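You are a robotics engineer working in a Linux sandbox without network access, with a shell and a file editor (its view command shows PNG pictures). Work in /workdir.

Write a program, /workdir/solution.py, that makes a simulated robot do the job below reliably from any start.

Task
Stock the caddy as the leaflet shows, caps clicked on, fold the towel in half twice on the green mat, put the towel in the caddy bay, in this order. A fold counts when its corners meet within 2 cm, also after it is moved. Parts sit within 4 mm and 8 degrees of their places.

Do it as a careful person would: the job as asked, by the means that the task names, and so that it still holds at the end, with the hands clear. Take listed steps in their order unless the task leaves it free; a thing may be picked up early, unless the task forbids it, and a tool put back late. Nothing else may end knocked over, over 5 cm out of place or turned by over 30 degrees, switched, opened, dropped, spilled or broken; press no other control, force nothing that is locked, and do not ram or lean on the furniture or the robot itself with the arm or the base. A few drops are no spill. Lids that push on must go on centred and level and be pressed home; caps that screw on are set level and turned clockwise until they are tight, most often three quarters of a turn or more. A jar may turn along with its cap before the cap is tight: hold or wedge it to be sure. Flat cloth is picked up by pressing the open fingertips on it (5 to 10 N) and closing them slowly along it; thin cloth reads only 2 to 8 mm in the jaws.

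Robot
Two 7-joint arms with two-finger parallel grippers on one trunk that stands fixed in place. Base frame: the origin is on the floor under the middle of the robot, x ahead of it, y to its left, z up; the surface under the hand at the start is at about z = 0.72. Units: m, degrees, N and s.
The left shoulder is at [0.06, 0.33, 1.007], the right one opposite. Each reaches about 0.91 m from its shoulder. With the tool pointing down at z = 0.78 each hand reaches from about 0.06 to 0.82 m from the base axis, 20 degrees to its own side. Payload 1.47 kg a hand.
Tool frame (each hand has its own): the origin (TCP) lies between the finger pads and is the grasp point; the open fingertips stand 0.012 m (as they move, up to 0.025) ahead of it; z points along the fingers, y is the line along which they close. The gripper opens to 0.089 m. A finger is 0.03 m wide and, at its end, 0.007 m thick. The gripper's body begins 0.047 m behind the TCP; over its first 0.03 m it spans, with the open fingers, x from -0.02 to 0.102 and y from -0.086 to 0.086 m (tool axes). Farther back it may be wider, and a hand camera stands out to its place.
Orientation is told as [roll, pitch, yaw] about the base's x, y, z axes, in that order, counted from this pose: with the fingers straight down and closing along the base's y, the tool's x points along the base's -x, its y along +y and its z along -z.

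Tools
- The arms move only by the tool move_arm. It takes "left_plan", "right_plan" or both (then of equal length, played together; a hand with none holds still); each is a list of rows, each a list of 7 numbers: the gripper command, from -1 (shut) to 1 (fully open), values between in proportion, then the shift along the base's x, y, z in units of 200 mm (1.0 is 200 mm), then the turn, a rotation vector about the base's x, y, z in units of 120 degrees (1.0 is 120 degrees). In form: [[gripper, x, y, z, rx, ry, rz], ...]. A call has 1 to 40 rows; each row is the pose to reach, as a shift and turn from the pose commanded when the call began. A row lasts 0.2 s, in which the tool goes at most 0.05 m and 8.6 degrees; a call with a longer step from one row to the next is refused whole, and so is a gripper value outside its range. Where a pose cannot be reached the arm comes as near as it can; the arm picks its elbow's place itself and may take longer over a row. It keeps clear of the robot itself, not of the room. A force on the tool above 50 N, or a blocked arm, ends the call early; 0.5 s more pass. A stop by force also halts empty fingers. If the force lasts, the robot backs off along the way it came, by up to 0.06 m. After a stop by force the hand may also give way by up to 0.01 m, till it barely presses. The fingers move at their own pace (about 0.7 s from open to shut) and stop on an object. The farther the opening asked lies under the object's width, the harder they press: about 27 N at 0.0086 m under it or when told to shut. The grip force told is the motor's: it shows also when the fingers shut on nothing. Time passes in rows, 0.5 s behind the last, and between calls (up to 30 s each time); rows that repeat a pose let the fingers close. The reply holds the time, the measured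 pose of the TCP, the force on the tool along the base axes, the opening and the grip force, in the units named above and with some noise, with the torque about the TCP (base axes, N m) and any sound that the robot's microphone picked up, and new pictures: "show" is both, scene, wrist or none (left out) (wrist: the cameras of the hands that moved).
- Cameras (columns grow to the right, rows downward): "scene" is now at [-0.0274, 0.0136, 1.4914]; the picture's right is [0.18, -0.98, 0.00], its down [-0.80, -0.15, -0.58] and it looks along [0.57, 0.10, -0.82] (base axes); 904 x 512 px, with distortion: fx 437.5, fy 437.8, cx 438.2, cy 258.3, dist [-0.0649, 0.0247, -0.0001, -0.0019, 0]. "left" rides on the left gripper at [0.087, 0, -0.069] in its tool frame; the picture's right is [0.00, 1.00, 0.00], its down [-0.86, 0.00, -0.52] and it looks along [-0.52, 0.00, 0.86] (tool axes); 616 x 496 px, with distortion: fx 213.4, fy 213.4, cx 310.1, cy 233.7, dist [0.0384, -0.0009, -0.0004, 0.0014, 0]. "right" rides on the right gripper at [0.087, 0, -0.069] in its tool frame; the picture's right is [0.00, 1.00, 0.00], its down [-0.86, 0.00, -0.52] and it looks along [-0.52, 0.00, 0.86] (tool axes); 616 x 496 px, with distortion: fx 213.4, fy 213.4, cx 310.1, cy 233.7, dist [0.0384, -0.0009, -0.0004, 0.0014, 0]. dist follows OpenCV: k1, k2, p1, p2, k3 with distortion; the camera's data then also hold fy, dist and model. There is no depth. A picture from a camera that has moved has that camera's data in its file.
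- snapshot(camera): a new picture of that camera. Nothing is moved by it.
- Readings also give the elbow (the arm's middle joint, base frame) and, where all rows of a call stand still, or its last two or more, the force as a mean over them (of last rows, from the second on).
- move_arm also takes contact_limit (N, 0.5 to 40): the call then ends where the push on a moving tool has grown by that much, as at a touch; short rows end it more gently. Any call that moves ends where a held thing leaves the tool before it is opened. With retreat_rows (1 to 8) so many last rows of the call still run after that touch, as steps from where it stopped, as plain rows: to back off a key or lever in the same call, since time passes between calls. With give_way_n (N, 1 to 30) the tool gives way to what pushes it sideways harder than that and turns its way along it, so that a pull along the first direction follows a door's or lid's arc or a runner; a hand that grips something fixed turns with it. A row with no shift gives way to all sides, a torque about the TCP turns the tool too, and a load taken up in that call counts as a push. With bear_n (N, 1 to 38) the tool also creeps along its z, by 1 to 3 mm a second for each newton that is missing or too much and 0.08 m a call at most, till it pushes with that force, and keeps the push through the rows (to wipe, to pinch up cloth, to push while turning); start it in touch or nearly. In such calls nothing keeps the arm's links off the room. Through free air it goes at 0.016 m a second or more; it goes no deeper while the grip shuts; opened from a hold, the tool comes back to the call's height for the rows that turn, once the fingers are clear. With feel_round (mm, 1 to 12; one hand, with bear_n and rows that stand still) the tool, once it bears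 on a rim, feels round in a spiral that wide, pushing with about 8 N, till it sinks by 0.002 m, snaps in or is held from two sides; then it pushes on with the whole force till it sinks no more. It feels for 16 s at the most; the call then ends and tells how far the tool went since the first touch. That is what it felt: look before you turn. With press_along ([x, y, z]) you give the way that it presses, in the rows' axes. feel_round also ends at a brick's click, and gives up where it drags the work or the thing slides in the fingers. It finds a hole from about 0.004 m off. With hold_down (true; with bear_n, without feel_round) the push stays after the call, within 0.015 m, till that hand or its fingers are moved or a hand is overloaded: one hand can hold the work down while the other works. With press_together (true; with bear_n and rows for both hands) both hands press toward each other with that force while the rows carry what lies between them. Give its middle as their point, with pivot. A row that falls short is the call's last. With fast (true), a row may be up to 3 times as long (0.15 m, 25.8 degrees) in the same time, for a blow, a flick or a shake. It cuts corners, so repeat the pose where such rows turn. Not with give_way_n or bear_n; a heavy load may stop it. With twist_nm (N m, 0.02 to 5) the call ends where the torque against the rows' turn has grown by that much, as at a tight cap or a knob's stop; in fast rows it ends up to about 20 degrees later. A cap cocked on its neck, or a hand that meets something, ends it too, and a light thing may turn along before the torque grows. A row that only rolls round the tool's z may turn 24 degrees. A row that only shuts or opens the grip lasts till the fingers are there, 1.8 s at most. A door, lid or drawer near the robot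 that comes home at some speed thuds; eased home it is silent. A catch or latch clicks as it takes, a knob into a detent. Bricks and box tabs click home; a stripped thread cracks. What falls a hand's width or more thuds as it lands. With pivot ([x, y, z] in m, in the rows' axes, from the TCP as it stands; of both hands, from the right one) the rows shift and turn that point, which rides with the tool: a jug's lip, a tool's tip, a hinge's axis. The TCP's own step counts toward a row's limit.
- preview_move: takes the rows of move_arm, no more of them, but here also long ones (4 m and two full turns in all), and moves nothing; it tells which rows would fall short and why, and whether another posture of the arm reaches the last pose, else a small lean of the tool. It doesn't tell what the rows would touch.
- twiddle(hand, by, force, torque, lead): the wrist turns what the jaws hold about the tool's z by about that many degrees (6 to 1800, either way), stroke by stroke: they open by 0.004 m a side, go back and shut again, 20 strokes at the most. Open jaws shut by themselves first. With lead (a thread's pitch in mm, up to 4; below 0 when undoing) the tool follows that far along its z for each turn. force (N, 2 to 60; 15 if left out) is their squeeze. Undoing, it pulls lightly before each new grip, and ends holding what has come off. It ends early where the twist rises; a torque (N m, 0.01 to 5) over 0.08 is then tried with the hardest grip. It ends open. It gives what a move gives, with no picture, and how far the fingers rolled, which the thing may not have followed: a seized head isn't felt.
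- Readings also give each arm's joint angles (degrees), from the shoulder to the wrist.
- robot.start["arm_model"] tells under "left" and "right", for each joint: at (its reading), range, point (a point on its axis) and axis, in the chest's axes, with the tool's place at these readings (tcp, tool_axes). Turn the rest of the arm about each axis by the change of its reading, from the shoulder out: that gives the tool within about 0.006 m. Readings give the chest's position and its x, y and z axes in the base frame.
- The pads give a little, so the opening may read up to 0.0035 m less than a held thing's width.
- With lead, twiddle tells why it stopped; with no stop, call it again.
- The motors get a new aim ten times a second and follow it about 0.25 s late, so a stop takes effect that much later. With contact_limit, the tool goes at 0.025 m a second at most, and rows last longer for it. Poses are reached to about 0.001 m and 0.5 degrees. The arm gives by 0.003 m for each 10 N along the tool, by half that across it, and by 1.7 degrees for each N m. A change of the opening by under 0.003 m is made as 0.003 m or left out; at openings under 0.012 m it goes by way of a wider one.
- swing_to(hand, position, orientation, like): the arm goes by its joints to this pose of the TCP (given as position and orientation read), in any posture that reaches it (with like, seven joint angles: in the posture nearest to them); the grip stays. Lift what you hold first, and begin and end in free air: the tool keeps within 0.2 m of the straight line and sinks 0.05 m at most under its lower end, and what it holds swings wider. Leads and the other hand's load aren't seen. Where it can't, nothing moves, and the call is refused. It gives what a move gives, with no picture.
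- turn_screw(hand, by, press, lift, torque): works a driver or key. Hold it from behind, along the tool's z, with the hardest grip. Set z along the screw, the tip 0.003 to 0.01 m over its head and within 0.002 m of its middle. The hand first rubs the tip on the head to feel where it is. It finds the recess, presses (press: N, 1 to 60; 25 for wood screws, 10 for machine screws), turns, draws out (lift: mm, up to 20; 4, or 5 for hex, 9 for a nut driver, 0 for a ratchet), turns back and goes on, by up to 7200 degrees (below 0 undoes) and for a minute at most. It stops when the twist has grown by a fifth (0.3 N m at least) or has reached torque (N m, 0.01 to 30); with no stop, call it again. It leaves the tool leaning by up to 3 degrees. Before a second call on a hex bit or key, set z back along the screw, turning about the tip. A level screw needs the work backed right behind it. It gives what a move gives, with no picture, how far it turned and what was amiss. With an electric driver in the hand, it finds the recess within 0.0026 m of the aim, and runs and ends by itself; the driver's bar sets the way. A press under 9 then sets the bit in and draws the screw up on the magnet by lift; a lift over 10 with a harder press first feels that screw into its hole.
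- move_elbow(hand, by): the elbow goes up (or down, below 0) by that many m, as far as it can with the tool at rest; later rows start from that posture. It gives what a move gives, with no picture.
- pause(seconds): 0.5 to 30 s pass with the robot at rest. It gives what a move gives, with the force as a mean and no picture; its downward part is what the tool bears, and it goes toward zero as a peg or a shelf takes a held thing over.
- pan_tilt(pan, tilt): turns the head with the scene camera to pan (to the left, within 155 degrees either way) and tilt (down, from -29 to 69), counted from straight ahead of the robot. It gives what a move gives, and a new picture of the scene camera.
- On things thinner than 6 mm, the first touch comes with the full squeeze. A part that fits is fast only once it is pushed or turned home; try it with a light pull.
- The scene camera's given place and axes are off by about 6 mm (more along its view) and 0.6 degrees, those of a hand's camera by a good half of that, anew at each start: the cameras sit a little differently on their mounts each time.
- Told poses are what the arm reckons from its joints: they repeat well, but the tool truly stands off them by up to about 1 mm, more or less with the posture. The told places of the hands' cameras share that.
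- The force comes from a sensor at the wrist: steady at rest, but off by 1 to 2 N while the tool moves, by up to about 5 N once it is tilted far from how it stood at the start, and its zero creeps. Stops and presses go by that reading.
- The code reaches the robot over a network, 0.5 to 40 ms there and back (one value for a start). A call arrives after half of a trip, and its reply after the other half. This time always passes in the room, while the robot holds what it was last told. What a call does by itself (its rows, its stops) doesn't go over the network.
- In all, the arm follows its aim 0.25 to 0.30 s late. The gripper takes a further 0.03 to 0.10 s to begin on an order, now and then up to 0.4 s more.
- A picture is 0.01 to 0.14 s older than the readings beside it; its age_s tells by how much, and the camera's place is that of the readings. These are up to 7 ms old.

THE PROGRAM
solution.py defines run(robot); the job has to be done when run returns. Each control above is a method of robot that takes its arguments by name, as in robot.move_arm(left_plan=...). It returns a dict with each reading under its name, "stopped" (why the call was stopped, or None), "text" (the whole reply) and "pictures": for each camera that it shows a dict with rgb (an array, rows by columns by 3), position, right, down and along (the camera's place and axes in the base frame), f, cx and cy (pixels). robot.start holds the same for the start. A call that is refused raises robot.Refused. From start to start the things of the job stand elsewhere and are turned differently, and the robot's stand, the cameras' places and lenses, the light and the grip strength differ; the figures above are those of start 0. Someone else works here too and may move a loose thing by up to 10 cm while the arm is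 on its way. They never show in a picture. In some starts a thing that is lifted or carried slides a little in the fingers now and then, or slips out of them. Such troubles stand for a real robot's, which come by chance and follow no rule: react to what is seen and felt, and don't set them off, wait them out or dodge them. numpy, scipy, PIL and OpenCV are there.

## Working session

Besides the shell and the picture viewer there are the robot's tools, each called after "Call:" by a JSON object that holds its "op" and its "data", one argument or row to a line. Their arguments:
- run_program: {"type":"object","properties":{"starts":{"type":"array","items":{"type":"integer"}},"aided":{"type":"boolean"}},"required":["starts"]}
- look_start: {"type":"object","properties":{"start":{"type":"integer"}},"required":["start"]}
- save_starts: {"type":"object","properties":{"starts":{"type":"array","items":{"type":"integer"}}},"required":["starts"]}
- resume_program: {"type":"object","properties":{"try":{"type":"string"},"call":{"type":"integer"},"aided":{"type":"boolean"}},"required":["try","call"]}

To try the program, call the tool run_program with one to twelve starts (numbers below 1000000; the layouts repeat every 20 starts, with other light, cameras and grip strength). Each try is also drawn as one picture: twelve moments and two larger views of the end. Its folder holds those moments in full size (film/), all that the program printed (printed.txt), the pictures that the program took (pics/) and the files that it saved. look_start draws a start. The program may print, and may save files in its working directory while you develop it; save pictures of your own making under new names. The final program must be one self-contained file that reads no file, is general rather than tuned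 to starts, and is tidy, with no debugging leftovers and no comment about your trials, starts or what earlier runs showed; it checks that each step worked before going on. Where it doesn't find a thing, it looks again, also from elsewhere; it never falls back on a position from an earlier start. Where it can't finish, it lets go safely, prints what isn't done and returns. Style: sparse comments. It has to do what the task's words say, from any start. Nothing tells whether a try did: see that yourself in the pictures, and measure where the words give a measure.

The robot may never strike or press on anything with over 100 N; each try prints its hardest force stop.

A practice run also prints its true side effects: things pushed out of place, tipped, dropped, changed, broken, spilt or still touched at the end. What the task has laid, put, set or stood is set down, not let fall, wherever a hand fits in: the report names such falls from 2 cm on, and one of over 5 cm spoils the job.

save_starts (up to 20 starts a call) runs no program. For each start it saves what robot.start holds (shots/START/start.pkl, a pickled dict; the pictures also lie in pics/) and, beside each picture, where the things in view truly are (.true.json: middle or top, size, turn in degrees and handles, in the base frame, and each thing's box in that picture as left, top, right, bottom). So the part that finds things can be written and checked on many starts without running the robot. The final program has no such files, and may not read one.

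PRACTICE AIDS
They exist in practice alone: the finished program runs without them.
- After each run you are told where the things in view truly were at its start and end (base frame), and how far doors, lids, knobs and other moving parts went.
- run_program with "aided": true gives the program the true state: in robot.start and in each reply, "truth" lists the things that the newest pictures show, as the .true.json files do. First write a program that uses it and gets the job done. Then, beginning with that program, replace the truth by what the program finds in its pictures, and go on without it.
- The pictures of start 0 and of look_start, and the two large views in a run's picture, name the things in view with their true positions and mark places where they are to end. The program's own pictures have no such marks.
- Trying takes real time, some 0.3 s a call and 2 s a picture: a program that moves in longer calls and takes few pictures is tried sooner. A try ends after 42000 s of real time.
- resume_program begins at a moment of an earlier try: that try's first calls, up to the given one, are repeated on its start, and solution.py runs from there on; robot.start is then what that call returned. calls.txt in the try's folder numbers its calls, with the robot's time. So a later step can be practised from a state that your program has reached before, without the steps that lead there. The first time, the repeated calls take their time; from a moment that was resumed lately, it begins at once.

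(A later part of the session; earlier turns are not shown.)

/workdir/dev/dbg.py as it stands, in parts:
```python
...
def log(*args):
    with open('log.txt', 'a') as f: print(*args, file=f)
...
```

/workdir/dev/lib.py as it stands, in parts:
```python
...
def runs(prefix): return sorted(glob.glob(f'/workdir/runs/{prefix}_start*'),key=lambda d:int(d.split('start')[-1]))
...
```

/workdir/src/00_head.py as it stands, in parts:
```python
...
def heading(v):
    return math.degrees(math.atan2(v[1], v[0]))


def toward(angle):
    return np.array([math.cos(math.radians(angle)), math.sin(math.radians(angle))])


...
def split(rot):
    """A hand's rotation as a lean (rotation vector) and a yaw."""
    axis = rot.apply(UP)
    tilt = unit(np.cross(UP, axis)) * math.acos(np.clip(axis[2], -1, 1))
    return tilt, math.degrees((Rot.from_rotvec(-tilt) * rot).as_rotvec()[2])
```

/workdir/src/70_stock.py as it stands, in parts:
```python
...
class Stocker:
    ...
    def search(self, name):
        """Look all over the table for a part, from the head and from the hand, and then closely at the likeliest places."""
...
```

View /workdir/tmp/a.png

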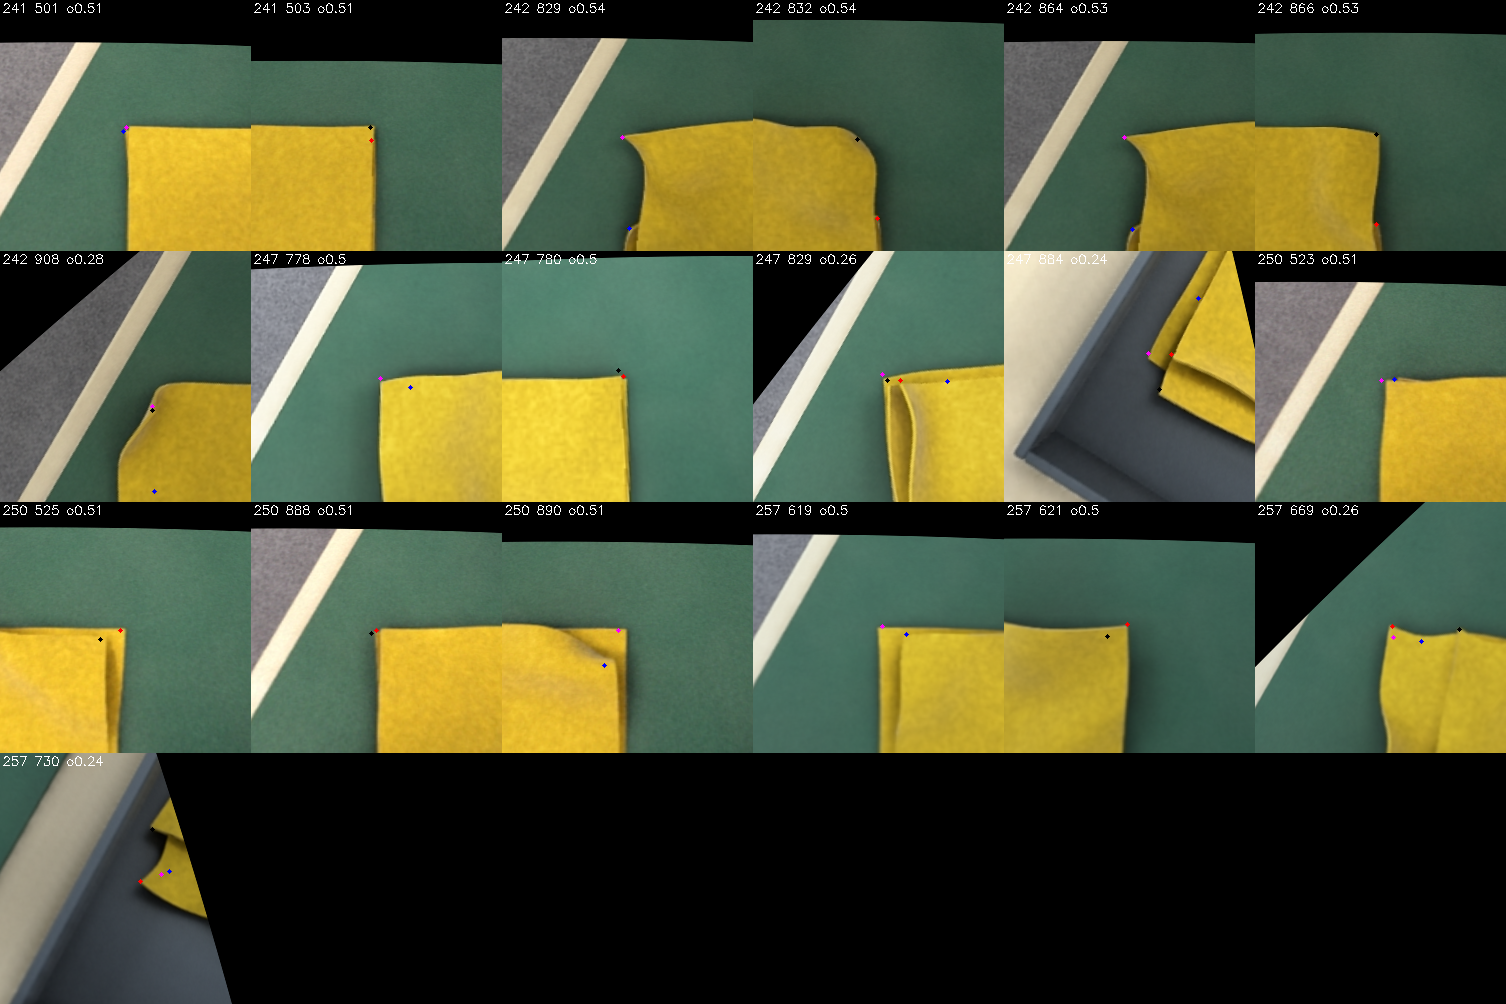

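```bash
cd /workdir && grep -n -i "gap" dev/e36.py | head; for d in runs/036_start*; do grep -a -i -E "GAP|^   pinch.*left.*right|^STEP.*folds 1" -A0 $d/log.txt | grep -v "^--" | grep -v quad | cut -c1-120 | tr '\n' '|' | sed "s/^/${d: -3} /"; echo; done | cut -c1-420; sed -n 1,60p old/60_towel_v8.py | grep -n "xx"; grep -n -A22 "def loose_tip" old/60_towel_v9.py;  grep -n -A16 "def opposite_corners" old/60_towel_v9.py
```

```text
19:        log('  FOLD1 gap', T0['gap'], 'worst', round(1000 * worst), 'edge', [round(1000 * (self.crease - p) @ way) for p in (strip.front[0], strip.back[0])],
22:            self.go({'left': [over(strip.front[0] + 0.03 * toward(-45), 0.04, 135, 0)]}, gap=FULL)
33:        T0['gap'] = (0.05, 0.08)[coin()]
42:GAP = lambda: T0['gap']
57:    a.move('right', at(a.aim['right'][0], 1.0), gap=FULL)
220    pinch 460.0 {'left': 0.0037, 'right': 0.0031}|STEP 478.8 folds 1|  FOLD1 gap 0.08 worst 9 edge [144, 150] true [143, 133, 141, 138]|
221    pinch 457.5 {'left': 0.0024, 'right': 0.0019}|STEP 477.0 folds 1|  FOLD1 gap 0.05 worst 38 edge [148, 181] true [142, 150, 147, 174]|   pinch 751.5 {'left': 0.0029, 'right': 0.0032}|STEP 769.3 folds 1|  FOLD1 gap 0.08 worst 23 edge [153, 145] true [143, 147, 145, 122]|
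222    pinch 487.3 {'left': 0.0024, 'right': 0.0021}|STEP 505.6 folds 1|  FOLD1 gap 0.05 worst 42 edge [163, 181] true [178, 161, 151, 141]|   pinch 733.0 {'left': 0.0036, 'right': 0.0027}|STEP 751.9 folds 1|  FOLD1 gap 0.08 worst 40 edge [147, 172] true [133, 128, 158, 145]|

225    pinch 486.1 {'left': 0.0025, 'right': 0.0036}|STEP 504.8 folds 1|  FOLD1 gap 0.05 worst 26 edge [166, 150] true [149, 162, 150, 124]|
226    pinch 571.1 {'left': 0.0036, 'right': 0.0036}|STEP 590.3 folds 1|  FOLD1 gap 0.08 worst 28 edge [145, 133] true [129, 141, 120, 125]|
228    pinch 468.1 {'left': 0.0039, 'right': 0.0027}|STEP 487.1 folds 1|  FOLD1 gap 0.08 worst 14 edge [141, 143] true [141, 134, 137, 133]|STEP 545.6 folds 1|  FOLD1 gap 0.08 worst 19 edge [148, 130] true [133, 146, 144, 131]|

230    pinch 499.3 {'left': 0.0076, 'right': 0.0029}|STEP 518.4 folds 1|  FOLD1 gap 0.08 worst 19 edge [136, 126] true [107, 133, 135, 116]|
231    pinch 686.2 {'left': 0.0024, 'right': 0.0028}|STEP 704.3 folds 1|  FOLD1 gap 0.05 worst 20 edge [161, 163] true [163, 149, 157, 147]|   pinch 982.8 {'left': 0.0038, 'right': 0.0032}|STEP 999.5 folds 1|  FOLD1 gap 0.08 worst 19 edge [145, 145] true [145, 127, 145, 133]|

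237    pinch 460.5 {'left': 0.0036, 'right': 0.0029}|STEP 479.6 folds 1|  FOLD1 gap 0.08 worst 40 edge [136, 162] true [161, 131, 137, 131]|
164:    def loose_tip(self, outline):
165-        """The sharpest tip of the heap that the left hand has room to take."""
166-        def cost(tip):
167-            pos, rot = self.hands.pose('left', *self.stance_at('left', tip, 0.01))
168-            room = room_for(pos + np.vstack(hand_points(0.06)) @ tool_axes(rot).T, self.bodies, self.caddy)
169-            return abs(outline.angle(tip[0]) - 80) + 0.2 * abs(wrap(tip[1])) + 1000 * (room < 0.015)
170-
171-        return min((outline.tip(inward) for inward in range(-120, 121, 15)), key=cost)
172-
173-    def trail(self):
174-        """Let the towel hang from the left hand, and draw it out on the mat; returns the tip that hung lowest."""
175-        hands = self.hands
176-        start, way = self.mat.world([-0.225, -0.2]), toward(TRAIL)
177-        self.go({'left': [(at(hands.tip('left'), HIGH), hands.bearing['left'][0], 0), over(start, 0.47, -120, 0)]})
178-        corners(self.arms)
179-        self.go({'left': [over(start + s * way, height, -120, 0) for s, height in ((0.04, 0.42), (0.4, 0.17), (0.53, 0.025))]}, step=0.03)
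180-        return towel_in(self.arms.look('scene'), start + 0.2 * way, 0.25, 0.002).tip(TRAIL)
181-
182-    def stretch(self, middle, height, line, most, form, limit):
183-        """Draw the hands apart until the cloth between them is taut; returns the span that leaves it just slack."""
184-        self.both([pair(middle, height, line, most, form)], step=0.005, contact_limit=limit)
185-        log('   span', round(self.held()[2], 3), [self.arms.opening(h) for h in HANDS])
186-        return self.held()[2] - 0.002 * limit
188:    def opposite_corners(self, outline):
189-        """Take two opposite corners: the tip that hangs lowest is a corner, and from that one the opposite corner."""
190-        tip = self.loose_tip(outline)
191-        for turn in range(4):
192-            self.scoop('left', tip)
193-            tip = self.trail()
194-            log('  tail', round(np.linalg.norm(tip[0] - self.hands.tip('left')[:2]), 3), round(tip[1]), nearest(tip[0]))
195-            if turn and np.linalg.norm(tip[0] - self.hands.tip('left')[:2]) > 0.38:
196-                return self.scoop('right', tip)
197-            self.let_go(['left'])
198-            self.go({'left': [(at(self.hands.tip('left'), MAT + 0.16),)]})
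199-        raise Missed('no corner of the towel came free')
200-
201-    def short_edge(self):
202-        """Lay the towel down folded along its diagonal, and move one hand to the free corner that lies on top."""
203-        end, way = self.mat.world([0.04, 0.04]), toward(DIAGONAL - 90)
204-        middle, line, span = self.held()
```

```bash
cd /workdir && cat src/70_stock.py
```

```text
# ---------------------------------------------------------------- stocking the caddy

ORDER = ('pot', 'can', 'lid', 'red cap', 'green bottle', 'blue bottle', 'green cap', 'blue cap', 'remover', 'brush', 'swab tube')
# Each cap with the part that it goes on, and the height of its rim on that part when home.
CAPS = {'lid': ('pot', 0.0705), 'red cap': ('can', 0.14), 'green cap': ('green bottle', 0.0825), 'blue cap': ('blue bottle', 0.0825)}
PICK_PLAY, PLACE_PLAY, CLEAR = 0.005, 0.003, 0.014
HAND = 'right'


class Stocker:
    def __init__(self, arms, hands):
        self.arms, self.hands, self.chain = arms, hands, arms.chain[HAND]
        self.caddy, self.bodies, self.placed, self.snaps = None, {}, set(), 0
        self.blocked, self.misfits = set(), []

    def others(self, name):
        return [body for other, body in self.bodies.items() if other != name]

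    def look(self, camera=HAND):
        return paint(self.arms.look(camera), level_grid(self.caddy.xy - [0.05, 0], (0.25, 0.22), 0.005, TABLE))

    def within_reach(self, pos, rot):
        joints = self.chain.posture(pos, rot)
        return joints is not None and abs(joints[6]) < 150 and joints[3] < 163

    def go(self, way):
        return self.arms.play({HAND: way + way[-1:]})

    def rise(self, z):
        pos, rot = self.arms.aim[HAND]
        return self.arms.line(HAND, *self.hands.eased(HAND, at(pos, max(z, pos[2])), rot))

    def visit(self, xy, z, nose):
        way = self.rise(z)
        self.go(way + self.arms.line(HAND, *self.hands.pose(HAND, at(xy, z), nose, 0), FULL, start=way[-1]))
        return self.look()

    def spots(self, centre, half, cell=0.005):
        spots = level_grid(centre, half, cell, 0).reshape(-1, 3)[:, :2]
        spots = spots[spots[:, 0] < self.caddy.xy[0] + 0.2]
        return lifted(spots, self.caddy.ground(spots))

    def survey(self):
        """Find the caddy, and learn from its holes how the hand's camera is mounted."""
        arms = self.arms
        for _ in range(3):
            self.hands.park(HAND)
            self.caddy, match = spot_caddy(arms.look('scene'), (0.65, -0.15), (0.3, 0.45), range(0, 360, 4))
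            plate = self.caddy.world(PLATE)
            if match < 0.6 or not self.hands.enter(HAND, at(plate - [0.1, 0], 0.98), -90):
                arms.robot.pan_tilt(pan=heading(plate), tilt=55)
                continue
            views = [self.visit(plate + shift, z, nose) for shift, z, nose in (
                ((-0.03, 0), 0.91, -90), ((-0.03, 0), 0.84, -90), ((-0.07, 0), 0.91, -45), ((-0.07, 0.0), 0.91, 20),
                ((-0.03, 0), 0.91, 90), ((-0.03, -0.02), 0.84, 90), ((-0.03, 0), 0.91, 90))]
            caddy, match = spot_caddy(views[0], plate, 0.04, self.caddy.yaw + np.arange(-4, 5))
            caddy, fix, share = fit_caddy(views, caddy, list(HOLES), True)
            log('caddy', caddy.xy.round(4), round(caddy.yaw, 2), match, share, fix.round(4).tolist(), arms.reply['time_s'])
            if share > 0.25:
                self.caddy, arms.fix[HAND] = caddy, fix
                return
        raise Failed('the caddy was not found')

    def find_parts(self):
        """Find all that is still to be placed, standing in front of the caddy or fallen anywhere."""
        centre = self.caddy.xy
        views = [self.visit(centre + shift, 0.93, nose) for shift, nose in (
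            ((-0.22, -0.17), 45), ((-0.27, -0.02), 0), ((-0.22, 0.13), -45))]
        before, self.bodies = self.bodies, {name: self.bodies[name] for name in self.placed}
        spots, doubtful = self.spots(centre - [0.15, 0], (0.3, 0.35)), []
        for name in SHAPES:
            if name not in self.placed:
                body, fit = find_part(views, name, spots[spots[:, 2] == TABLE], self.others(name))
                if fit < 1:
                    other, better = self.best_pose(views, name, spots)
                    if fit < 0.7 or better > fit + 0.15 * (np.linalg.norm(other.middle - body.middle) > 0.05):
                        body, fit = other, better
                    log(' found', name, body and off(body), body and body.axis.round(1), round(fit, 2))
                if fit > 0.7:
                    self.bodies[name] = body = body.like(before.get(name, body))
                    doubtful += [body] if fit < 0.85 or not body.upright else []
        for body in doubtful:
            if not self.inspect(body):
                del self.bodies[body.name]

    def best_pose(self, views, name, spots):
        holes = [at(self.caddy.hole(hole), CADDY_FLOOR) for hole in HOLES if HOLES[hole][2] > SHAPES[name].radius]
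        body, fit = max(find_part(views, name, np.vstack([spots, *holes]), self.others(name)),
                        find_part(views, name, spots, self.others(name), lying=True), key=lambda found: found[1])
        if body and abs(body.axis[2]) < 0.15:
            axis, middle = unit(at(body.axis, 0)), at(body.middle, self.caddy.ground(body.middle[:2]) + body.shape.radius)
            if abs(middle[2] - body.middle[2]) < 0.005:
                body = Body(name, middle - axis * body.shape.height / 2, axis)
        return body, fit

    def search(self, name):
        """Look all over the table for a part, from the head and from the hand, and then closely at the likeliest places."""
        centre = self.caddy.xy
        spots = self.spots(centre + [-0.12, 0.15], (0.32, 0.55), 0.007)
        views = [self.visit(centre + shift, 0.98, nose) for shift, nose in (((-0.08, -0.1), 0), ((-0.2, 0.2), 0))]
        self.hands.park(HAND)
        guesses = [self.best_pose([view], name, spots) for view in (*views, self.look('scene'))]
        self.hands.enter(HAND, at(centre - [0.2, 0], 1.0), 0)
        for guess, fit in sorted(guesses, key=lambda found: -found[1]):
            log(' guess', name, guess and off(guess), round(fit, 2))
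            if fit > 0.45 and self.inspect(guess):
                return
        raise Failed(f'the {name} was not found')

    def inspect(self, guess):
        """Look at a part from two sides; True if it is there."""
        name, xy = guess.name, guess.middle[:2]
        outward = heading(xy - self.chain.shoulder[:2])
        views = [self.visit(xy - 0.03 * toward(outward), 0.93, outward + turn) for turn in (-80, 0, 80)]
        body, fit = self.best_pose(views, name, self.spots(xy, 0.06, 0.004))
        log(' inspected', name, body and off(body), body and body.axis.round(2), round(fit, 2))
        there = fit > (0.8 if body and body.middle[1] > self.caddy.xy[1] + 0.21 else 0.68)
        if there:
            self.bodies[name] = body.like(guess)
        return there

    def seat(self, name):
        if name in CAPS:
            return Body(name, self.bodies[CAPS[name][0]].point(CAPS[name][1]))
        return Body(name, at(self.caddy.hole(name), CADDY_FLOOR))

    def clear_of_all(self, pose):
        return min((apart(pose, other) for other in self.others(pose.name)), default=1)

    def stopovers(self, body):
        """Poses on a part's way to standing upright, on the most open spots in front of the caddy or in its bay."""
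        name, shape = body.name, body.shape
        areas = [self.spots(self.caddy.xy + [-0.225, y], 0.025, 0.025) for y in (-0.14, -0.02, 0.1, 0.22)]
        standing = [max((Body(name, spot) for spot in area), key=self.clear_of_all) for area in areas]
        standing = sorted([*standing, Body(name, at(self.caddy.world(BAY), CADDY_FLOOR))], key=self.clear_of_all, reverse=True)
        standing = [pose for pose in standing if self.clear_of_all(pose) > 0.015]
        yield from standing
        for angle, stand in itertools.product((180, -135, 135, -90, 90, 0), standing):
            axis = at(toward(angle), 0)
            pose = Body(name, stand.foot - axis * shape.height / 2 + shape.radius * UP, axis)
            if self.clear_of_all(pose) > 0.015 and self.plan(body, pose) and self.plan(pose, stand):
                yield pose
        if body.axis[2] < -0.9:
            yield from (Body(name, stand.point(shape.height), -UP) for stand in standing)

    def route(self, name):
        """The next move on a part's way to its seat, as (part, goal, plan) or None; it may be to clear a neighbour away."""
        body = self.bodies[name]
        near = [other for other in self.others(name) if other.name not in self.placed and apart(body, other) < 0.05]
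        moves = itertools.chain([(body, self.seat(name))] * body.upright,
                                ((part, goal) for part in [body, *near] for goal in self.stopovers(part)))
        for part, goal in moves:
            plan = np.linalg.norm(goal.foot - part.foot) + np.linalg.norm(goal.axis - part.axis) > 0.02 and self.plan(part, goal)
            if plan:
                return part, goal, plan
        return None

    def ceiling(self, name, start, end):
        """The height at which the hand clears what stands about its way."""
        run = end[:2] - start[:2]
        tops = [CADDY_TOP + 0.02]
        for body in self.others(name):
            share = np.clip((body.middle[:2] - start[:2]) @ run / max(run @ run, 1e-9), 0, 1)
            if np.linalg.norm(start[:2] + share * run - body.middle[:2]) < 0.14:
                tops.append(body.top)
        return max(tops) + 0.02

    def skyline(self, name, xy):
        """The height of the highest thing at or close to each of some places."""
        heights = np.where((np.abs(self.caddy.local(xy)) < CADDY_HALF + CLEAR).all(-1), CADDY_TOP, TABLE)
        for body in self.others(name):
            heights = np.maximum(heights, body.top * (body_distance(lifted(xy, body.middle[2]), body) < CLEAR))
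        return heights

    def carry_way(self, grip, start, end):
        """Rows that take a held part from one pose of the hand to another, no higher than it has to go."""
        line = self.arms.line
        way = [(*start, grip.width - 0.009)]
        across = way + line(HAND, *end, step=0.02, start=way[0])
        own = np.vstack([*hand_points(grip.width), grip.points()])
        points = np.array([at(pos, 0) + own @ tool_axes(rot).T for pos, rot, _ in across])
        needs = ndimage.maximum_filter1d((self.skyline(grip.name, points[..., :2]) + CLEAR - points[..., 2]).max(1), 3)
        needs[[0, -1]] = np.maximum(needs[[0, -1]], [start[0][2], end[0][2]])
        heights = np.minimum(np.maximum.accumulate(needs), np.maximum.accumulate(needs[::-1])[::-1])
        for (pos, rot, _), z in zip(across, heights):
            way += line(HAND, at(pos, z), rot, step=0.03, start=way[-1])
        return way[1:] + line(HAND, *end, step=0.03, start=way[-1])

    def plan(self, body, goal):
        """The grip and the two spins that leave the hand most room at a part and at its goal, or None."""
        name, others = body.name, self.others(body.name)
        if body.upright and goal.upright:
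            kinds = [(pitch, 0.012) for pitch in (0, 15, 30, 45, 55, -15, -30)]
        else:
            kinds = [(pitch, depth) for pitch in (45, 58, -30, -38, 90, 70, -70, -90, -125, -135, 145)
                     for depth in (0.01, 0.003, -0.003) if depth > 0 or abs(toward(pitch)[0]) > 0.5]
        spins, lasts, options = spins_on(body), spins_on(goal), []
        for pitch, depth in kinds:
            for rank, low in enumerate(GRIPS[name]):
                grip = Grip(name, pitch, low, depth)
                pick, place = (np.minimum(grip.rooms(pose, play, others, self.caddy), 0.011)
                               for pose, play in ((body, PICK_PLAY), (goal, PLACE_PLAY)))
                merit = (np.minimum.outer(pick, place) + 0.2 * np.add.outer(pick, place) - 5e-5 * abs(pitch) + 0.3 * depth
                         - 0.0015 * rank - 8e-6 * (np.abs(np.subtract.outer(spins, lasts)) + np.abs(lasts + 170)))
                options += [(merit[i, j], grip, spins[i], lasts[j]) for i in np.flatnonzero(pick > 0.002)
                            for j in np.flatnonzero(place > 0.002) if (name, spins[i] % 180 // 30) not in self.blocked]
        feasible = functools.cache(lambda grip, pose, spin: all(self.within_reach(*grip.pose(pose, spin, rise)) for rise in (0, 0.07)))
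        ranked = (option[1:] for option in sorted(options, key=lambda option: -option[0]))
        ranked = (option for option in ranked if feasible(option[0], goal, option[2]) and feasible(option[0], body, option[1]))
        for grip, spin, last in itertools.islice(ranked, 150):
            if all(self.within_reach(*row[:2]) for row in self.carry_way(grip, grip.pose(body, spin), grip.pose(goal, last))[::2]):
                return grip, spin, last
        return None

    def reach_for(self, pos, rot, gap):
        """Bring the empty hand over everything to a pose."""
        arms = self.arms
        high = self.ceiling(None, arms.aim[HAND][0], pos) + 0.03
        way = self.rise(high)
        if np.abs(np.array(arms.reply[HAND + '_joint angles'])[[0, 2]]).max() > 100:
            self.go(way + arms.line(HAND, *self.hands.pose(HAND, at(self.caddy.xy - [0.16, 0], 1.0), 0, 0), start=way[-1]))
            self.hands.enter(HAND, at(self.caddy.xy - [0.18, 0], 1.0), 0)
            way = arms.line(HAND)
        way += arms.line(HAND, *self.hands.eased(HAND, at(pos, max(high, pos[2])), rot), gap, start=way[-1])
        self.go(way + arms.line(HAND, pos, rot, start=way[-1]))
        if np.linalg.norm(arms.pose(HAND)[0] - pos) > 0.004:
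            raise Missed('the hand did not get there')

    def confirm(self, body, reach):
        """The part as the hand's camera sees it now, within reach of where it was."""
        view, others = self.look(), self.others(body.name)
        if not body.upright:
            seen, quality = edge_fit([view], body, others, level_grid((0, 0), reach / 2, 0.0005, 0).reshape(-1, 3))
        else:
            seen, quality = settle([view], body, others, reach)
        like = likeness([view], seen, others)[0]
        log('  seen', off(seen), round(quality, 2), round(like, 2), self.arms.reply['time_s'])
        if quality < 0.22 or like < 0.2 and body.upright:
            raise Missed(f'the {body.name} is not where it was')
        return seen

    def pick(self, body, grip, spin):
        arms = self.arms
        pos, rot = grip.pose(body, spin)
        rise = body.top + 0.045 - pos[2]
        self.reach_for(pos + rise * UP, rot, grip.width + 2 * PICK_PLAY)
        for reach in (0.01, 0.005, 0.005):
            last, body = body, self.confirm(body, reach)
            if reach < 0.01 and np.linalg.norm(body.foot - last.foot) < 0.002:
                break
            arms.move(HAND, *grip.pose(body, spin, rise))
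        self.bodies[body.name] = body
        pos, rot = grip.pose(body, spin)
        if not arms.move(HAND, pos, rot, step=0.02, contact_limit=3) and arms.pose(HAND)[0][2] > pos[2] + 0.003:
            self.misfits.append((body.name, spin % 180 // 30))
            self.blocked = {fit for fit in self.misfits[-4:] if self.misfits.count(fit) > 1}
            raise Missed(f'the fingers touched something on the way to the {body.name}')
        arms.move(HAND, gap=grip.width - 0.009)
        if abs(arms.opening(HAND) - grip.width) > 0.005:
            arms.move(HAND, gap=grip.width + 2 * PICK_PLAY)
            raise Missed(f'the fingers did not get the {body.name}')

    def carry(self, grip, goal, spin, rise):
        arms = self.arms
        arrived = self.go(self.carry_way(grip, arms.aim[HAND], grip.pose(goal, spin, rise)))
        if arms.opening(HAND) < grip.width - 0.005:
            raise Missed(f'the {grip.name} slipped out')
        return arrived

    def lower(self, grip, goal, spin, limit):
        """Lower a held part until it rests; returns how far over its goal it stopped."""
        self.arms.move(HAND, *grip.pose(goal, spin, -0.008), step=0.004, contact_limit=limit)
        return self.shortfall(grip, goal)

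    def shortfall(self, grip, goal):
        if self.arms.opening(HAND) < grip.width - 0.005:
            raise Missed(f'the {grip.name} slipped out')
        log('   foot over goal', (1000 * (grip.body(*self.arms.pose(HAND)).foot - goal.foot)).round(1))
        return grip.body(*self.arms.pose(HAND)).foot[2] - goal.foot[2]

    def let_go(self, grip, goal):
        arms = self.arms
        self.bodies[goal.name] = goal
        arms.move(HAND, gap=grip.width + 2 * PLACE_PLAY)
        self.go(arms.line(HAND, at(arms.aim[HAND][0], goal.top + 0.045), step=0.02))

    def set_down(self, grip, goal, spin):
        self.carry(grip, goal, spin, 0.02)
        self.lower(grip, goal, spin, 4)
        self.let_go(grip, goal)

    def push(self, limit):
        """Push straight down, harder and harder, until something snaps or the force reaches the limit."""
        arms = self.arms
        start, snaps = arms.pose(HAND)[0], arms.snaps
        for _ in range(18):
            pos, force = arms.pose(HAND)[0], arms.force(HAND)[2]
            if arms.snaps > snaps or force > limit - 1 or start[2] - pos[2] > 0.02:
                break
            if not arms.move(HAND, arms.aim[HAND][0] + at(start - pos, -np.clip(0.0005 * (limit - force), 0.001, 0.005)), count=2):
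                break
        log('    pushed', (1000 * (arms.pose(HAND)[0] - start)).round(1), arms.force(HAND), arms.snaps - snaps)

    def touch(self, point, yaws, bodies):
        """Set the shut fingertips on a point from above, in one of the given yaws; returns the pose."""
        points, now = np.vstack(hand_points(0)), split(self.arms.aim[HAND][1])[1]
        rots = [(attitude(yaw, pitch), pitch) for pitch in (0, 10, 20, 30, 45) for yaw in sorted(yaws, key=lambda yaw: abs(wrap(yaw - now)))]
        poses = [(point - tool_axes(rot) @ [-0.015 * (pitch > 0), 0, finger_reach(0)], rot) for rot, pitch in rots]
        for least, (pos, rot) in itertools.product((0.01, 0.001), poses):
            if (room_for(pos + points @ tool_axes(rot).T, bodies, self.caddy) > least
                    and all(self.within_reach(pos + rise * UP, rot) for rise in (-0.03, 0.02))):
                self.reach_for(pos + 0.015 * UP, rot, 0)
                self.arms.move(HAND, pos - 0.01 * UP, step=0.004, contact_limit=3)
                return pos
        raise Failed('there is no room for the fingers')

    def press(self, cap):
        pos = self.touch(cap.point(cap.shape.height), SPINS, [body for body in self.others(cap.name) if body.name != CAPS[cap.name][0]])
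        self.push(47)
        self.arms.move(HAND, pos + 0.02 * UP, step=0.02)

    def roll_clear(self, body):
        """Roll a lying part a little toward its more open side."""
        if abs(body.axis[2]) > 0.5:
            raise Failed(f'there is no room to take the {body.name}')
        others, side = self.others(body.name), unit(np.cross(body.axis, UP))
        way = max(side, -side, key=lambda way: room_for(body.middle + 0.035 * way[None], others, self.caddy))
        pos = self.touch(at(body.middle + 0.004 * way, body.middle[2] + body.shape.radius), [heading(way), heading(-way)], others)
        self.go(self.arms.line(HAND, self.arms.aim[HAND][0] + 0.02 * way, step=0.004))
        self.arms.move(HAND, pos + 0.02 * (way + UP), step=0.01)

    def insert(self, grip, seat, spin):
        """Put a held part into its hole or a held cap on its part; False if it is still in the hand."""
        arms, name = self.arms, seat.name
        self.carry(grip, seat, spin, (self.bodies[CAPS[name][0]].top if name in CAPS else CADDY_TOP) - seat.foot[2] + 0.012)
        if self.lower(grip, seat, spin, 8) > 0.009:
            arms.play({HAND: [(*arms.aim[HAND], arms.gap[HAND])] * 3}, bear_n=10, feel_round=5, press_along=[0, 0, -1])
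            brief(arms, HAND, '   felt')
            if self.shortfall(grip, seat) > 0.009:
                return False
        self.let_go(grip, seat)
        return True

    def advance(self, name):
        """Take a part to its seat, or to a pose from which that will be possible; True once it is seated."""
        move = self.route(name)
        if not move:
            log('ROLL', name)
            self.roll_clear(self.bodies[name])
            return self.review(self.bodies[name])
        body, goal, (grip, spin, last) = move
        log('plan', body.name, 'pitch', round(grip.pitch), 'foot', grip.foot.round(3), spin, last, goal.foot.round(3), goal.axis.round(1))
        self.pick(body, grip, spin)
        if not np.allclose(goal.foot, self.seat(name).foot):
            self.set_down(grip, goal, last)
            return self.review(goal)
        self.snaps = self.arms.snaps
        if not self.insert(grip, goal, last):
            self.set_down(grip, self.bodies[name], spin)
            self.misfits.append(name)
            if name in CAPS and self.misfits.count(name) % 2 == 0:
                self.bodies[name] = self.bodies[name].upended()
            raise Missed(f'the {name} did not go in')
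        return True

    def review(self, body):
        if not self.inspect(body):
            raise Missed(f'the {body.name} did not stay where it was put')
        return False

    def click_on(self, name):
        for _ in range(4):
            try:
                if self.arms.snaps == self.snaps:
                    self.press(self.bodies[name])
            except Missed as reason:
                print(f'Trying again: {reason}.')
        if self.arms.snaps == self.snaps:
            raise Failed(f'the {name} did not click on')

    def place(self, name):
        for _ in range(16):
            try:
                if name not in self.bodies:
                    self.search(name)
                if self.advance(name):
                    self.placed.add(name)
                    return self.click_on(name) if name in CAPS else None
            except Missed as reason:
                print(f'Looking again: {reason}.')
                log('MISSED', reason)
                self.go(self.rise(0.96))
                self.find_parts()
        raise Failed(f'the {name} could not be put in its place')

    def missing(self):
        """The parts that are not seen in their seats."""
        plate = self.caddy.world(PLATE)
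        views = [self.visit(plate - [0.03, 0], 0.96, nose) for nose in (-90, 0, 90)]
        likes = {name: [likeness([view], self.bodies[name], self.others(name)) for view in views] for name in ORDER}
        log('SEATS', {name: [(round(float(a), 2), b) for a, b in v] for name, v in likes.items()})
        return []

    def stock(self):
        self.survey()
        for _ in range(3):
            self.find_parts()
            for name in ORDER:
                if name not in self.placed:
                    self.place(name)
            missing = self.missing()
            if not missing:
                return
            self.placed -= set(missing)
        raise Failed(f'the {missing[0]} did not stay in its place')
```

```bash
cd /workdir && cat > dev/t44d.py <<'EOF'
import re,glob,numpy as np,ast
exec(open('/workdir/dev/lib.py').read())
np.set_printoptions(precision=0,suppress=True,linewidth=200)
for d in runs('035')+runs('036')+runs('043'):
    L=open(d+'/log.txt',errors='ignore').read().split('\n'); prev=None
    for i,l in enumerate(L):
        if l.startswith('STEP') and L[i+1].startswith('   true'):
            c=np.array(ast.literal_eval(re.search(r'\[\[.*\]\]',L[i+1]).group(0))); op=float(re.search(r'open ([\d.]+)',L[i+1]).group(1))
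            if prev is not None and prev[1]>.8 and .45<op<.58 and 'folds 1' in l:
                p=prev[0]; far=np.argsort(-p[:,:2]@toward(-15)); F=sorted(far[:2],key=lambda k:-p[k,1]); N=sorted(far[2:],key=lambda k:-p[k,1])
                q=np.array(ast.literal_eval(re.search(r'\[\[.*\]\]',L[i+2]).group(0)))
                ax=toward(heading(c[F[0]]-c[F[1]])-90); out=ax*np.sign((c[F,:2].mean(0)-q.mean(0))@ax); lat=toward(heading(c[F[0]]-c[F[1]]))
                crease=q[np.argsort(q@out)[:2]].mean(0)
                s=''
                for f,n,sg in zip(F,N,(1,-1)):
                    r=c[n]-c[f]
                    s+=f" | out {1000*r[:2]@out:4.0f} lat {1000*r[:2]@lat*sg:4.0f} zfar {1000*c[f,2]-722:3.0f} znear {1000*c[n,2]-722:3.0f} Lfar {1000*(c[f,:2]-crease)@out:4.0f} edge0 {1000*np.linalg.norm(p[f]-p[n]):.0f}"
                print(d[14:17],d[-3:],l.split()[1],s)
            prev=(c,op)
EOF
python3 dev/t44d.py
```

```text
035 200 507.0  | out   -6 lat   -6 zfar   1 znear   1 Lfar  170 edge0 350 | out   -2 lat    3 zfar   2 znear   1 Lfar  170 edge0 343
035 201 524.4  | out   18 lat   -3 zfar   6 znear   5 Lfar  160 edge0 340 | out   27 lat   -1 zfar   3 znear  10 Lfar  160 edge0 333
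035 202 502.1  | out   -3 lat    2 zfar   3 znear   1 Lfar  169 edge0 346 | out    1 lat   -1 zfar   3 znear   1 Lfar  169 edge0 331
035 204 480.3  | out  -18 lat   20 zfar   1 znear  12 Lfar  165 edge0 347 | out   27 lat  -27 zfar   3 znear   4 Lfar  165 edge0 334
035 208 479.0  | out   -8 lat    6 zfar   1 znear   1 Lfar  164 edge0 334 | out   -3 lat   -7 zfar   3 znear   3 Lfar  164 edge0 333
035 210 512.2  | out   -1 lat   -5 zfar   2 znear   1 Lfar  169 edge0 343 | out  -12 lat    4 zfar   3 znear   2 Lfar  169 edge0 336
035 211 606.6  | out    6 lat   10 zfar   5 znear   7 Lfar  158 edge0 346 | out   29 lat  -12 zfar   2 znear   2 Lfar  158 edge0 344
035 214 504.5  | out   -1 lat   -1 zfar   5 znear   2 Lfar  170 edge0 336 | out   -4 lat    2 zfar   5 znear   4 Lfar  170 edge0 329
035 217 546.6  | out  -37 lat   25 zfar   1 znear   4 Lfar  170 edge0 348 | out   20 lat  -30 zfar   1 znear   5 Lfar  170 edge0 334
036 220 478.8  | out   -8 lat   -2 zfar   3 znear   6 Lfar  170 edge0 343 | out    5 lat   -4 zfar   3 znear   4 Lfar  170 edge0 324
036 221 477.0  | out    1 lat  -24 zfar   2 znear   3 Lfar  179 edge0 339 | out  -34 lat   15 zfar   1 znear   8 Lfar  179 edge0 335
036 221 769.3  | out   -2 lat   -7 zfar   1 znear   8 Lfar  172 edge0 342 | out  -21 lat    8 zfar   4 znear   1 Lfar  172 edge0 333
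036 222 505.6  | out    9 lat   16 zfar   1 znear   1 Lfar  160 edge0 338 | out   37 lat  -21 zfar   2 znear   1 Lfar  160 edge0 343
036 222 751.9  | out   11 lat   16 zfar   3 znear   1 Lfar  156 edge0 349 | out   30 lat  -24 zfar   3 znear  16 Lfar  156 edge0 336
036 225 504.8  | out   12 lat    1 zfar   3 znear   1 Lfar  161 edge0 345 | out   26 lat    4 zfar  11 znear   9 Lfar  161 edge0 344
036 226 590.3  | out   21 lat  -17 zfar   7 znear   1 Lfar  150 edge0 343 | out    3 lat   16 zfar   3 znear   4 Lfar  150 edge0 349
036 228 487.1  | out   -3 lat    1 zfar   3 znear   9 Lfar  165 edge0 329 | out    8 lat  -10 zfar   5 znear   1 Lfar  165 edge0 332
036 230 518.4  | out   -2 lat   -2 zfar   2 znear   4 Lfar  152 edge0 351 | out  -10 lat   -6 zfar   1 znear  16 Lfar  152 edge0 328
036 231 704.3  | out   -9 lat   -3 zfar   7 znear  20 Lfar  162 edge0 327 | out   17 lat   10 zfar   6 znear   1 Lfar  162 edge0 340
036 231 999.5  | out  -12 lat    3 zfar   5 znear  14 Lfar  160 edge0 351 | out   18 lat   -8 zfar   4 znear   4 Lfar  160 edge0 337
036 237 479.6  | out   -6 lat   22 zfar   1 znear   1 Lfar  154 edge0 346 | out   29 lat  -27 zfar   3 znear   1 Lfar  154 edge0 334
043 240 749.6  | out  -16 lat   18 zfar   1 znear   1 Lfar  168 edge0 347 | out  -36 lat  -14 zfar   3 znear  10 Lfar  168 edge0 307
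043 241 496.6  | out   -2 lat    1 zfar   2 znear   1 Lfar  170 edge0 347 | out   -5 lat    1 zfar   2 znear   1 Lfar  170 edge0 333
043 242 658.2  | out    1 lat  -12 zfar   1 znear   1 Lfar  172 edge0 340 | out  -33 lat   18 zfar   1 znear   1 Lfar  172 edge0 341
043 242 824.9  | out  -35 lat   -3 zfar  12 znear   9 Lfar  180 edge0 328 | out  -30 lat    8 zfar   1 znear   7 Lfar  180 edge0 357
043 245 655.5  | out    7 lat  -16 zfar  16 znear   1 Lfar  170 edge0 337 | out  -33 lat   30 zfar  11 znear   1 Lfar  170 edge0 337
043 247 773.5  | out   -5 lat  -12 zfar  20 znear   1 Lfar  171 edge0 351 | out   -2 lat    2 zfar   2 znear   2 Lfar  171 edge0 311
043 248 859.2  | out   -9 lat   10 zfar  10 znear   1 Lfar  170 edge0 341 | out  -32 lat   -4 zfar   1 znear   4 Lfar  170 edge0 334
043 250 518.9  | out    1 lat   -5 zfar   6 znear   5 Lfar  169 edge0 336 | out    4 lat    8 zfar   3 znear   1 Lfar  169 edge0 340
043 250 883.9  | out   -1 lat    2 zfar   9 znear   5 Lfar  160 edge0 342 | out   14 lat    5 zfar   2 znear   3 Lfar  160 edge0 321
043 257 613.6  | out    3 lat   10 zfar   4 znear   1 Lfar  170 edge0 346 | out   -5 lat   -8 zfar  20 znear   4 Lfar  170 edge0 330
```

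```bash
cd /workdir && cat src/20_caddy.py; grep -n "^def \|^class \|    def " src/30_parts.py src/35_grips.py; grep -h SEATS runs/043_start24[0-3]/log.txt | cut -c1-700
```

```text
# ---------------------------------------------------------------- the caddy

# Caddy axes: u toward the row of large holes, v toward the bay. Holes as (u, v, radius), after the leaflet.
HOLES = {
    'can': (0.072, -0.0693, 0.0277), 'pot': (0.072, -0.1395, 0.0267),
    'blue bottle': (0.0, -0.0693, 0.0207), 'green bottle': (0.0, -0.1395, 0.0207),
    'swab tube': (-0.0701, -0.0571, 0.0155), 'brush': (-0.0701, -0.1032, 0.0135), 'remover': (-0.0701, -0.1493, 0.0155),
}
CADDY_HALF = np.array([0.116, 0.175])
CADDY_TOP = TABLE + 0.036
CADDY_FLOOR = TABLE + 0.005
PLATE = np.array([0.0, -0.104])
BAY = np.array([0.0, 0.070])
BAY_HALF = np.array([0.111, 0.1])


class Caddy:
    def __init__(self, x, y, yaw):
        self.xy, self.yaw = np.array([x, y], float), float(yaw)

    def world(self, uv):
        return self.xy + np.asarray(uv, float) @ turn2(self.yaw).T

    def local(self, xy):
        return (np.asarray(xy, float) - self.xy) @ turn2(self.yaw)

    def hole(self, name):
        return self.world(HOLES[name][:2])

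    def ground(self, xy):
        """The height of what a thing at these places rests on."""
        uv = self.local(xy)
        sunk = (np.abs(uv - BAY) < BAY_HALF).all(-1)
        around = np.where(xy[..., 1] > self.xy[1] + 0.21, MAT, TABLE)
        return np.where((np.abs(uv) > CADDY_HALF).any(-1), around, np.where(sunk, CADDY_FLOOR, CADDY_TOP))


def lifted(xy, z):
    return np.concatenate([xy, np.broadcast_to(z, xy.shape[:-1])[..., None]], -1)


def level_grid(centre, half, cell, z):
    xs, ys = (np.arange(c - h, c + h + cell / 2, cell) for c, h in zip(centre, np.broadcast_to(half, 2)))
    return lifted(np.stack(np.meshgrid(xs, ys, indexing='ij'), -1), z)


def log_grey(view, blur=0.7):
    return np.log(cv2.GaussianBlur(view.rgb.astype(np.float32).mean(2), (0, 0), blur) + 6)


def spot_caddy(view, centre, half, yaws):
    """Match the pattern of holes in a picture; returns the caddy and the match (up to 1)."""
    cell = 0.002
    grid = level_grid(centre, np.add(half, 0.14), cell, CADDY_TOP)
    image = view.sample(log_grey(view), grid, 5.5)
    patch = level_grid((0, 0), 0.14, cell, 0)[..., :2]
    best = (-1.0, None)
    for yaw in yaws:
        uv = patch @ turn2(yaw) + PLATE
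        plate = ((np.abs(uv[..., 0]) < 0.109) & (np.abs(uv[..., 1] - PLATE[1]) < 0.066)).astype(np.float32)
        depth = np.max([1 - (np.hypot(uv[..., 0] - u, uv[..., 1] - v) / r) ** 4 for u, v, r in HOLES.values()], 0)
        shape = -np.clip(depth, 0, 1).astype(np.float32)
        shape = (shape - (shape * plate).sum() / plate.sum()) * plate
        total, squares = (cv2.matchTemplate(power, plate, cv2.TM_CCORR) for power in (image - 4, (image - 4) ** 2))
        spread = np.maximum(squares - total ** 2 / plate.sum(), 0.01 * plate.sum())
        match = cv2.matchTemplate(image - 4, shape, cv2.TM_CCORR) / np.sqrt(spread * (shape ** 2).sum())
        i, j = np.unravel_index(match.argmax(), match.shape)
        if match[i, j] > best[0]:
            middle = grid[i + len(patch) // 2, j + len(patch) // 2, :2]
            best = (float(match[i, j]), Caddy(*(middle - turn2(yaw) @ PLATE), yaw))
    return best[1], best[0]


def peak_offsets(response, offsets):
    """Where each row of responses peaks, between samples, and how high."""
    index = np.clip(response.argmax(1), 1, response.shape[1] - 2)
    before, top, after = (response[np.arange(len(response)), index + k] for k in (-1, 0, 1))
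    shift = np.clip(0.5 * (before - after) / np.minimum(before - 2 * top + after, -1e-9), -1, 1)
    return offsets[index] + shift * (offsets[1] - offsets[0]), np.where(np.abs(shift) < 1, top, 0)


def hole_rims(view, caddy, names, reach):
    """Pixels on the rims of the named holes, each with its hole's (u, v, radius)."""
    grey = log_grey(view)
    ring = np.array([toward(a) for a in range(0, 360, 8)])
    offsets = np.linspace(-reach, reach, 25)
    pixels, holes = [np.zeros((0, 2))], [np.zeros((0, 3))]
    for name in names:
        centre, radius = caddy.hole(name), HOLES[name][2]
        inner, outer = (view.sample(grey, lifted(centre + ring[:, None] * (radius + offsets + d)[:, None], CADDY_TOP), 9)
                        for d in (-0.0006, 0.0006))
        offset, strength = peak_offsets(outer - inner, offsets)
        rim = view.project(lifted(centre + ring * (radius + offset)[:, None], CADDY_TOP))
        keep = (strength > 0.06) & (np.maximum(inner, outer).max(1) < 8) & in_sight(view, rim)
        pixels.append(rim[keep])
        holes.append(np.tile(HOLES[name], (keep.sum(), 1)))
    return np.vstack(pixels), np.vstack(holes)


def in_sight(view, pixels):
    """Whether pixels lie in the picture and, for a hand camera, clear of the hand."""
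    height, width = view.rgb.shape[:2]
    x, y = ((pixels - view.centre) / view.f).transpose(-1, *range(pixels.ndim - 1))
    inside = (pixels[..., 0] > 2) & (pixels[..., 0] < width - 3) & (pixels[..., 1] > 2) & (pixels[..., 1] < height - 3)
    if view.gap is None:
        return inside
    inner = (view.gap / 2 - 0.003) / 0.132
    between = (np.abs(x) < inner) & (y < 0.78)
    beside = y < 0.08 + 0.5 * (np.abs(x) - inner - 0.2).clip(0, 1)
    return inside & (between | beside)


def fit_caddy(views, caddy, names, calibrate=False):
    """Refine the caddy's pose on hole rims, and with calibrate the camera's mounting error too.

    Returns the caddy, the mounting error and the share of rim points that agree."""
    state = np.r_[caddy.xy, math.radians(caddy.yaw), views[0].fix]
    prior, free = state.copy(), 9 if calibrate else 3
    spread = np.array([0.02, 0.02, 0.1, 0.004, 0.004, 0.004, 0.007, 0.007, 0.007])

    def unpack(values):
        full = np.r_[values, state[free:]]
        return Caddy(full[0], full[1], math.degrees(full[2])), [view.with_fix(full[3:]) for view in views]

    def misfit(values, rims):
        caddy, fixed = unpack(values)
        errors = [np.linalg.norm(caddy.local(view.on_level(pixels, CADDY_TOP)[:, :2]) - holes[:, :2], axis=1) - holes[:, 2]
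                  for view, (pixels, holes) in zip(fixed, rims) if len(pixels)]
        return np.concatenate([*errors, (values - prior[:free]) / spread[:free] * 0.0005])

    share = 0.0
    for reach in (0.008, 0.005, 0.0025, 0.0015):
        caddy, fixed = unpack(state[:free])
        rims = [hole_rims(view, caddy, names, reach) for view in fixed]
        state[:free] = optimize.least_squares(misfit, state[:free], args=(rims,), loss='cauchy', f_scale=reach / 5,
                                              x_scale=spread[:free], max_nfev=20).x
        share = (np.abs(misfit(state[:free], rims)[:-free]) < 0.0007).sum() / (45 * len(names) * len(views))
    return unpack(state[:free])[0], state[3:], share

src/30_parts.py:10:class Shape:
src/30_parts.py:13:    def __init__(self, *outline):
src/30_parts.py:20:    def radius_at(self, z):
src/30_parts.py:24:def spray_bottle(colour):
src/30_parts.py:29:def plain_cap(colour, height=27, radius=13.3):
src/30_parts.py:50:class Body:
src/30_parts.py:53:    def __init__(self, name, foot, axis=UP):
src/30_parts.py:57:    def point(self, height):
src/30_parts.py:61:    def middle(self):
src/30_parts.py:65:    def upright(self):
src/30_parts.py:69:    def top(self):
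src/30_parts.py:73:    def upended(self):
src/30_parts.py:76:    def like(self, before):
src/30_parts.py:81:    def frame(self, eye):
src/30_parts.py:89:def ramp(value, low, high):
src/30_parts.py:93:def balanced(view, wood_points):
src/30_parts.py:106:def paint(view, wood_points):
src/30_parts.py:124:def draw(view, body, labels, first):
src/30_parts.py:134:def silhouette(view, body, others):
src/30_parts.py:147:def outline(view, body, others):
src/30_parts.py:176:def edge_fit(views, body, others, shifts, turns=None):
src/30_parts.py:198:def settle(views, body, others, reach):
src/30_parts.py:206:def body_distance(points, body):
src/30_parts.py:216:def apart(body, other):
src/30_parts.py:220:def likeness(views, body, others):
src/30_parts.py:242:def tumble(views, body, others):
src/30_parts.py:252:def votes(views, name, feet, axis):
src/30_parts.py:284:def find_part(views, name, spots, others, lying=False):
src/35_grips.py:12:def finger_reach(gap):
src/35_grips.py:16:def tool_axes(rot):
src/35_grips.py:20:def hand_points(gap):
src/35_grips.py:38:def room_for(points, bodies, caddy):
src/35_grips.py:52:def spins_on(body):
src/35_grips.py:59:class Grip:
src/35_grips.py:62:    def __init__(self, name, pitch, low, depth=0.012):
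src/35_grips.py:71:    def body(self, pos, rot):
src/35_grips.py:74:    def points(self):
src/35_grips.py:80:    def pose(self, body, spin, rise=0.0):
src/35_grips.py:86:    def rooms(self, body, play, bodies, caddy):
SEATS {'pot': [(0.15, 650), (0.02, 104), (0.06, 732)], 'can': [(0.78, 1065), (0.06, 91), (0.84, 1085)], 'lid': [(0.73, 2026), (0.86, 3012), (0.78, 1379)], 'red cap': [(0.85, 728), (0.91, 2167), (0.74, 1577)], 'green bottle': [(0.73, 566), (0.8, 608), (0.72, 722)], 'blue bottle': [(0.67, 713), (0.64, 593), (0.81, 587)], 'green cap': [(0.57, 718), (0.51, 721), (0.5, 582)], 'blue cap': [(0.59, 577), (0.55, 717), (0.57, 727)], 'remover': [(0.71, 643), (0.65, 616), (0.59, 561)], 'brush': [(0.26, 561), (0.19, 528), (0.24, 566)], 'swab tube': [(0.7, 699), (0.66, 763), (0.82, 800)]}
SEATS {'pot': [(0.21, 686), (0.07, 122), (0.05, 759)], 'can': [(0.81, 1147), (0.01, 71), (0.89, 1176)], 'lid': [(0.51, 2180), (0.85, 3192), (0.83, 1451)], 'red cap': [(0.9, 743), (0.91, 2415), (0.87, 1704)], 'green bottle': [(0.71, 603), (0.81, 649), (0.68, 764)], 'blue bottle': [(0.65, 754), (0.6, 628), (0.82, 621)], 'green cap': [(0.57, 760), (0.54, 756), (0.59, 613)], 'blue cap': [(0.59, 612), (0.57, 760), (0.54, 777)], 'remover': [(0.72, 678), (0.63, 639), (0.63, 580)], 'brush': [(0.24, 599), (0.19, 553), (0.24, 593)], 'swab tube': [(0.65, 738), (0.66, 797), (0.78, 851)]}
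SEATS {'pot': [(0.23, 663), (0.0, 74), (0.06, 732)], 'can': [(0.84, 1093), (0.14, 119), (0.89, 1079)], 'lid': [(0.65, 2024), (0.84, 3045), (0.78, 1426)], 'red cap': [(0.87, 558), (0.91, 2202), (0.84, 1633)], 'green bottle': [(0.75, 585), (0.82, 608), (0.72, 732)], 'blue bottle': [(0.7, 724), (0.71, 612), (0.84, 592)], 'green cap': [(0.56, 730), (0.55, 731), (0.53, 586)], 'blue cap': [(0.6, 587), (0.57, 720), (0.54, 737)], 'remover': [(0.74, 647), (0.61, 626), (0.62, 563)], 'brush': [(0.26, 573), (0.19, 542), (0.26, 564)], 'swab tube': [(0.71, 705), (0.7, 769), (0.81, 815)]}
SEATS {'pot': [(0.27, 628), (0.07, 108), (0.17, 704)], 'can': [(0.76, 1058), (0.01, 44), (0.87, 1055)], 'lid': [(0.63, 2005), (0.87, 2880), (0.85, 1327)], 'red cap': [(0.9, 816), (0.91, 2040), (0.76, 1468)], 'green bottle': [(0.79, 551), (0.81, 615), (0.76, 711)], 'blue bottle': [(0.69, 709), (0.6, 587), (0.84, 585)], 'green cap': [(0.58, 701), (0.57, 699), (0.59, 565)], 'blue cap': [(0.6, 567), (0.57, 698), (0.54, 704)], 'remover': [(0.75, 630), (0.64, 602), (0.67, 539)], 'brush': [(0.24, 555), (0.17, 527), (0.23, 556)], 'swab tube': [(0.7, 683), (0.68, 759), (0.82, 783)]}
```

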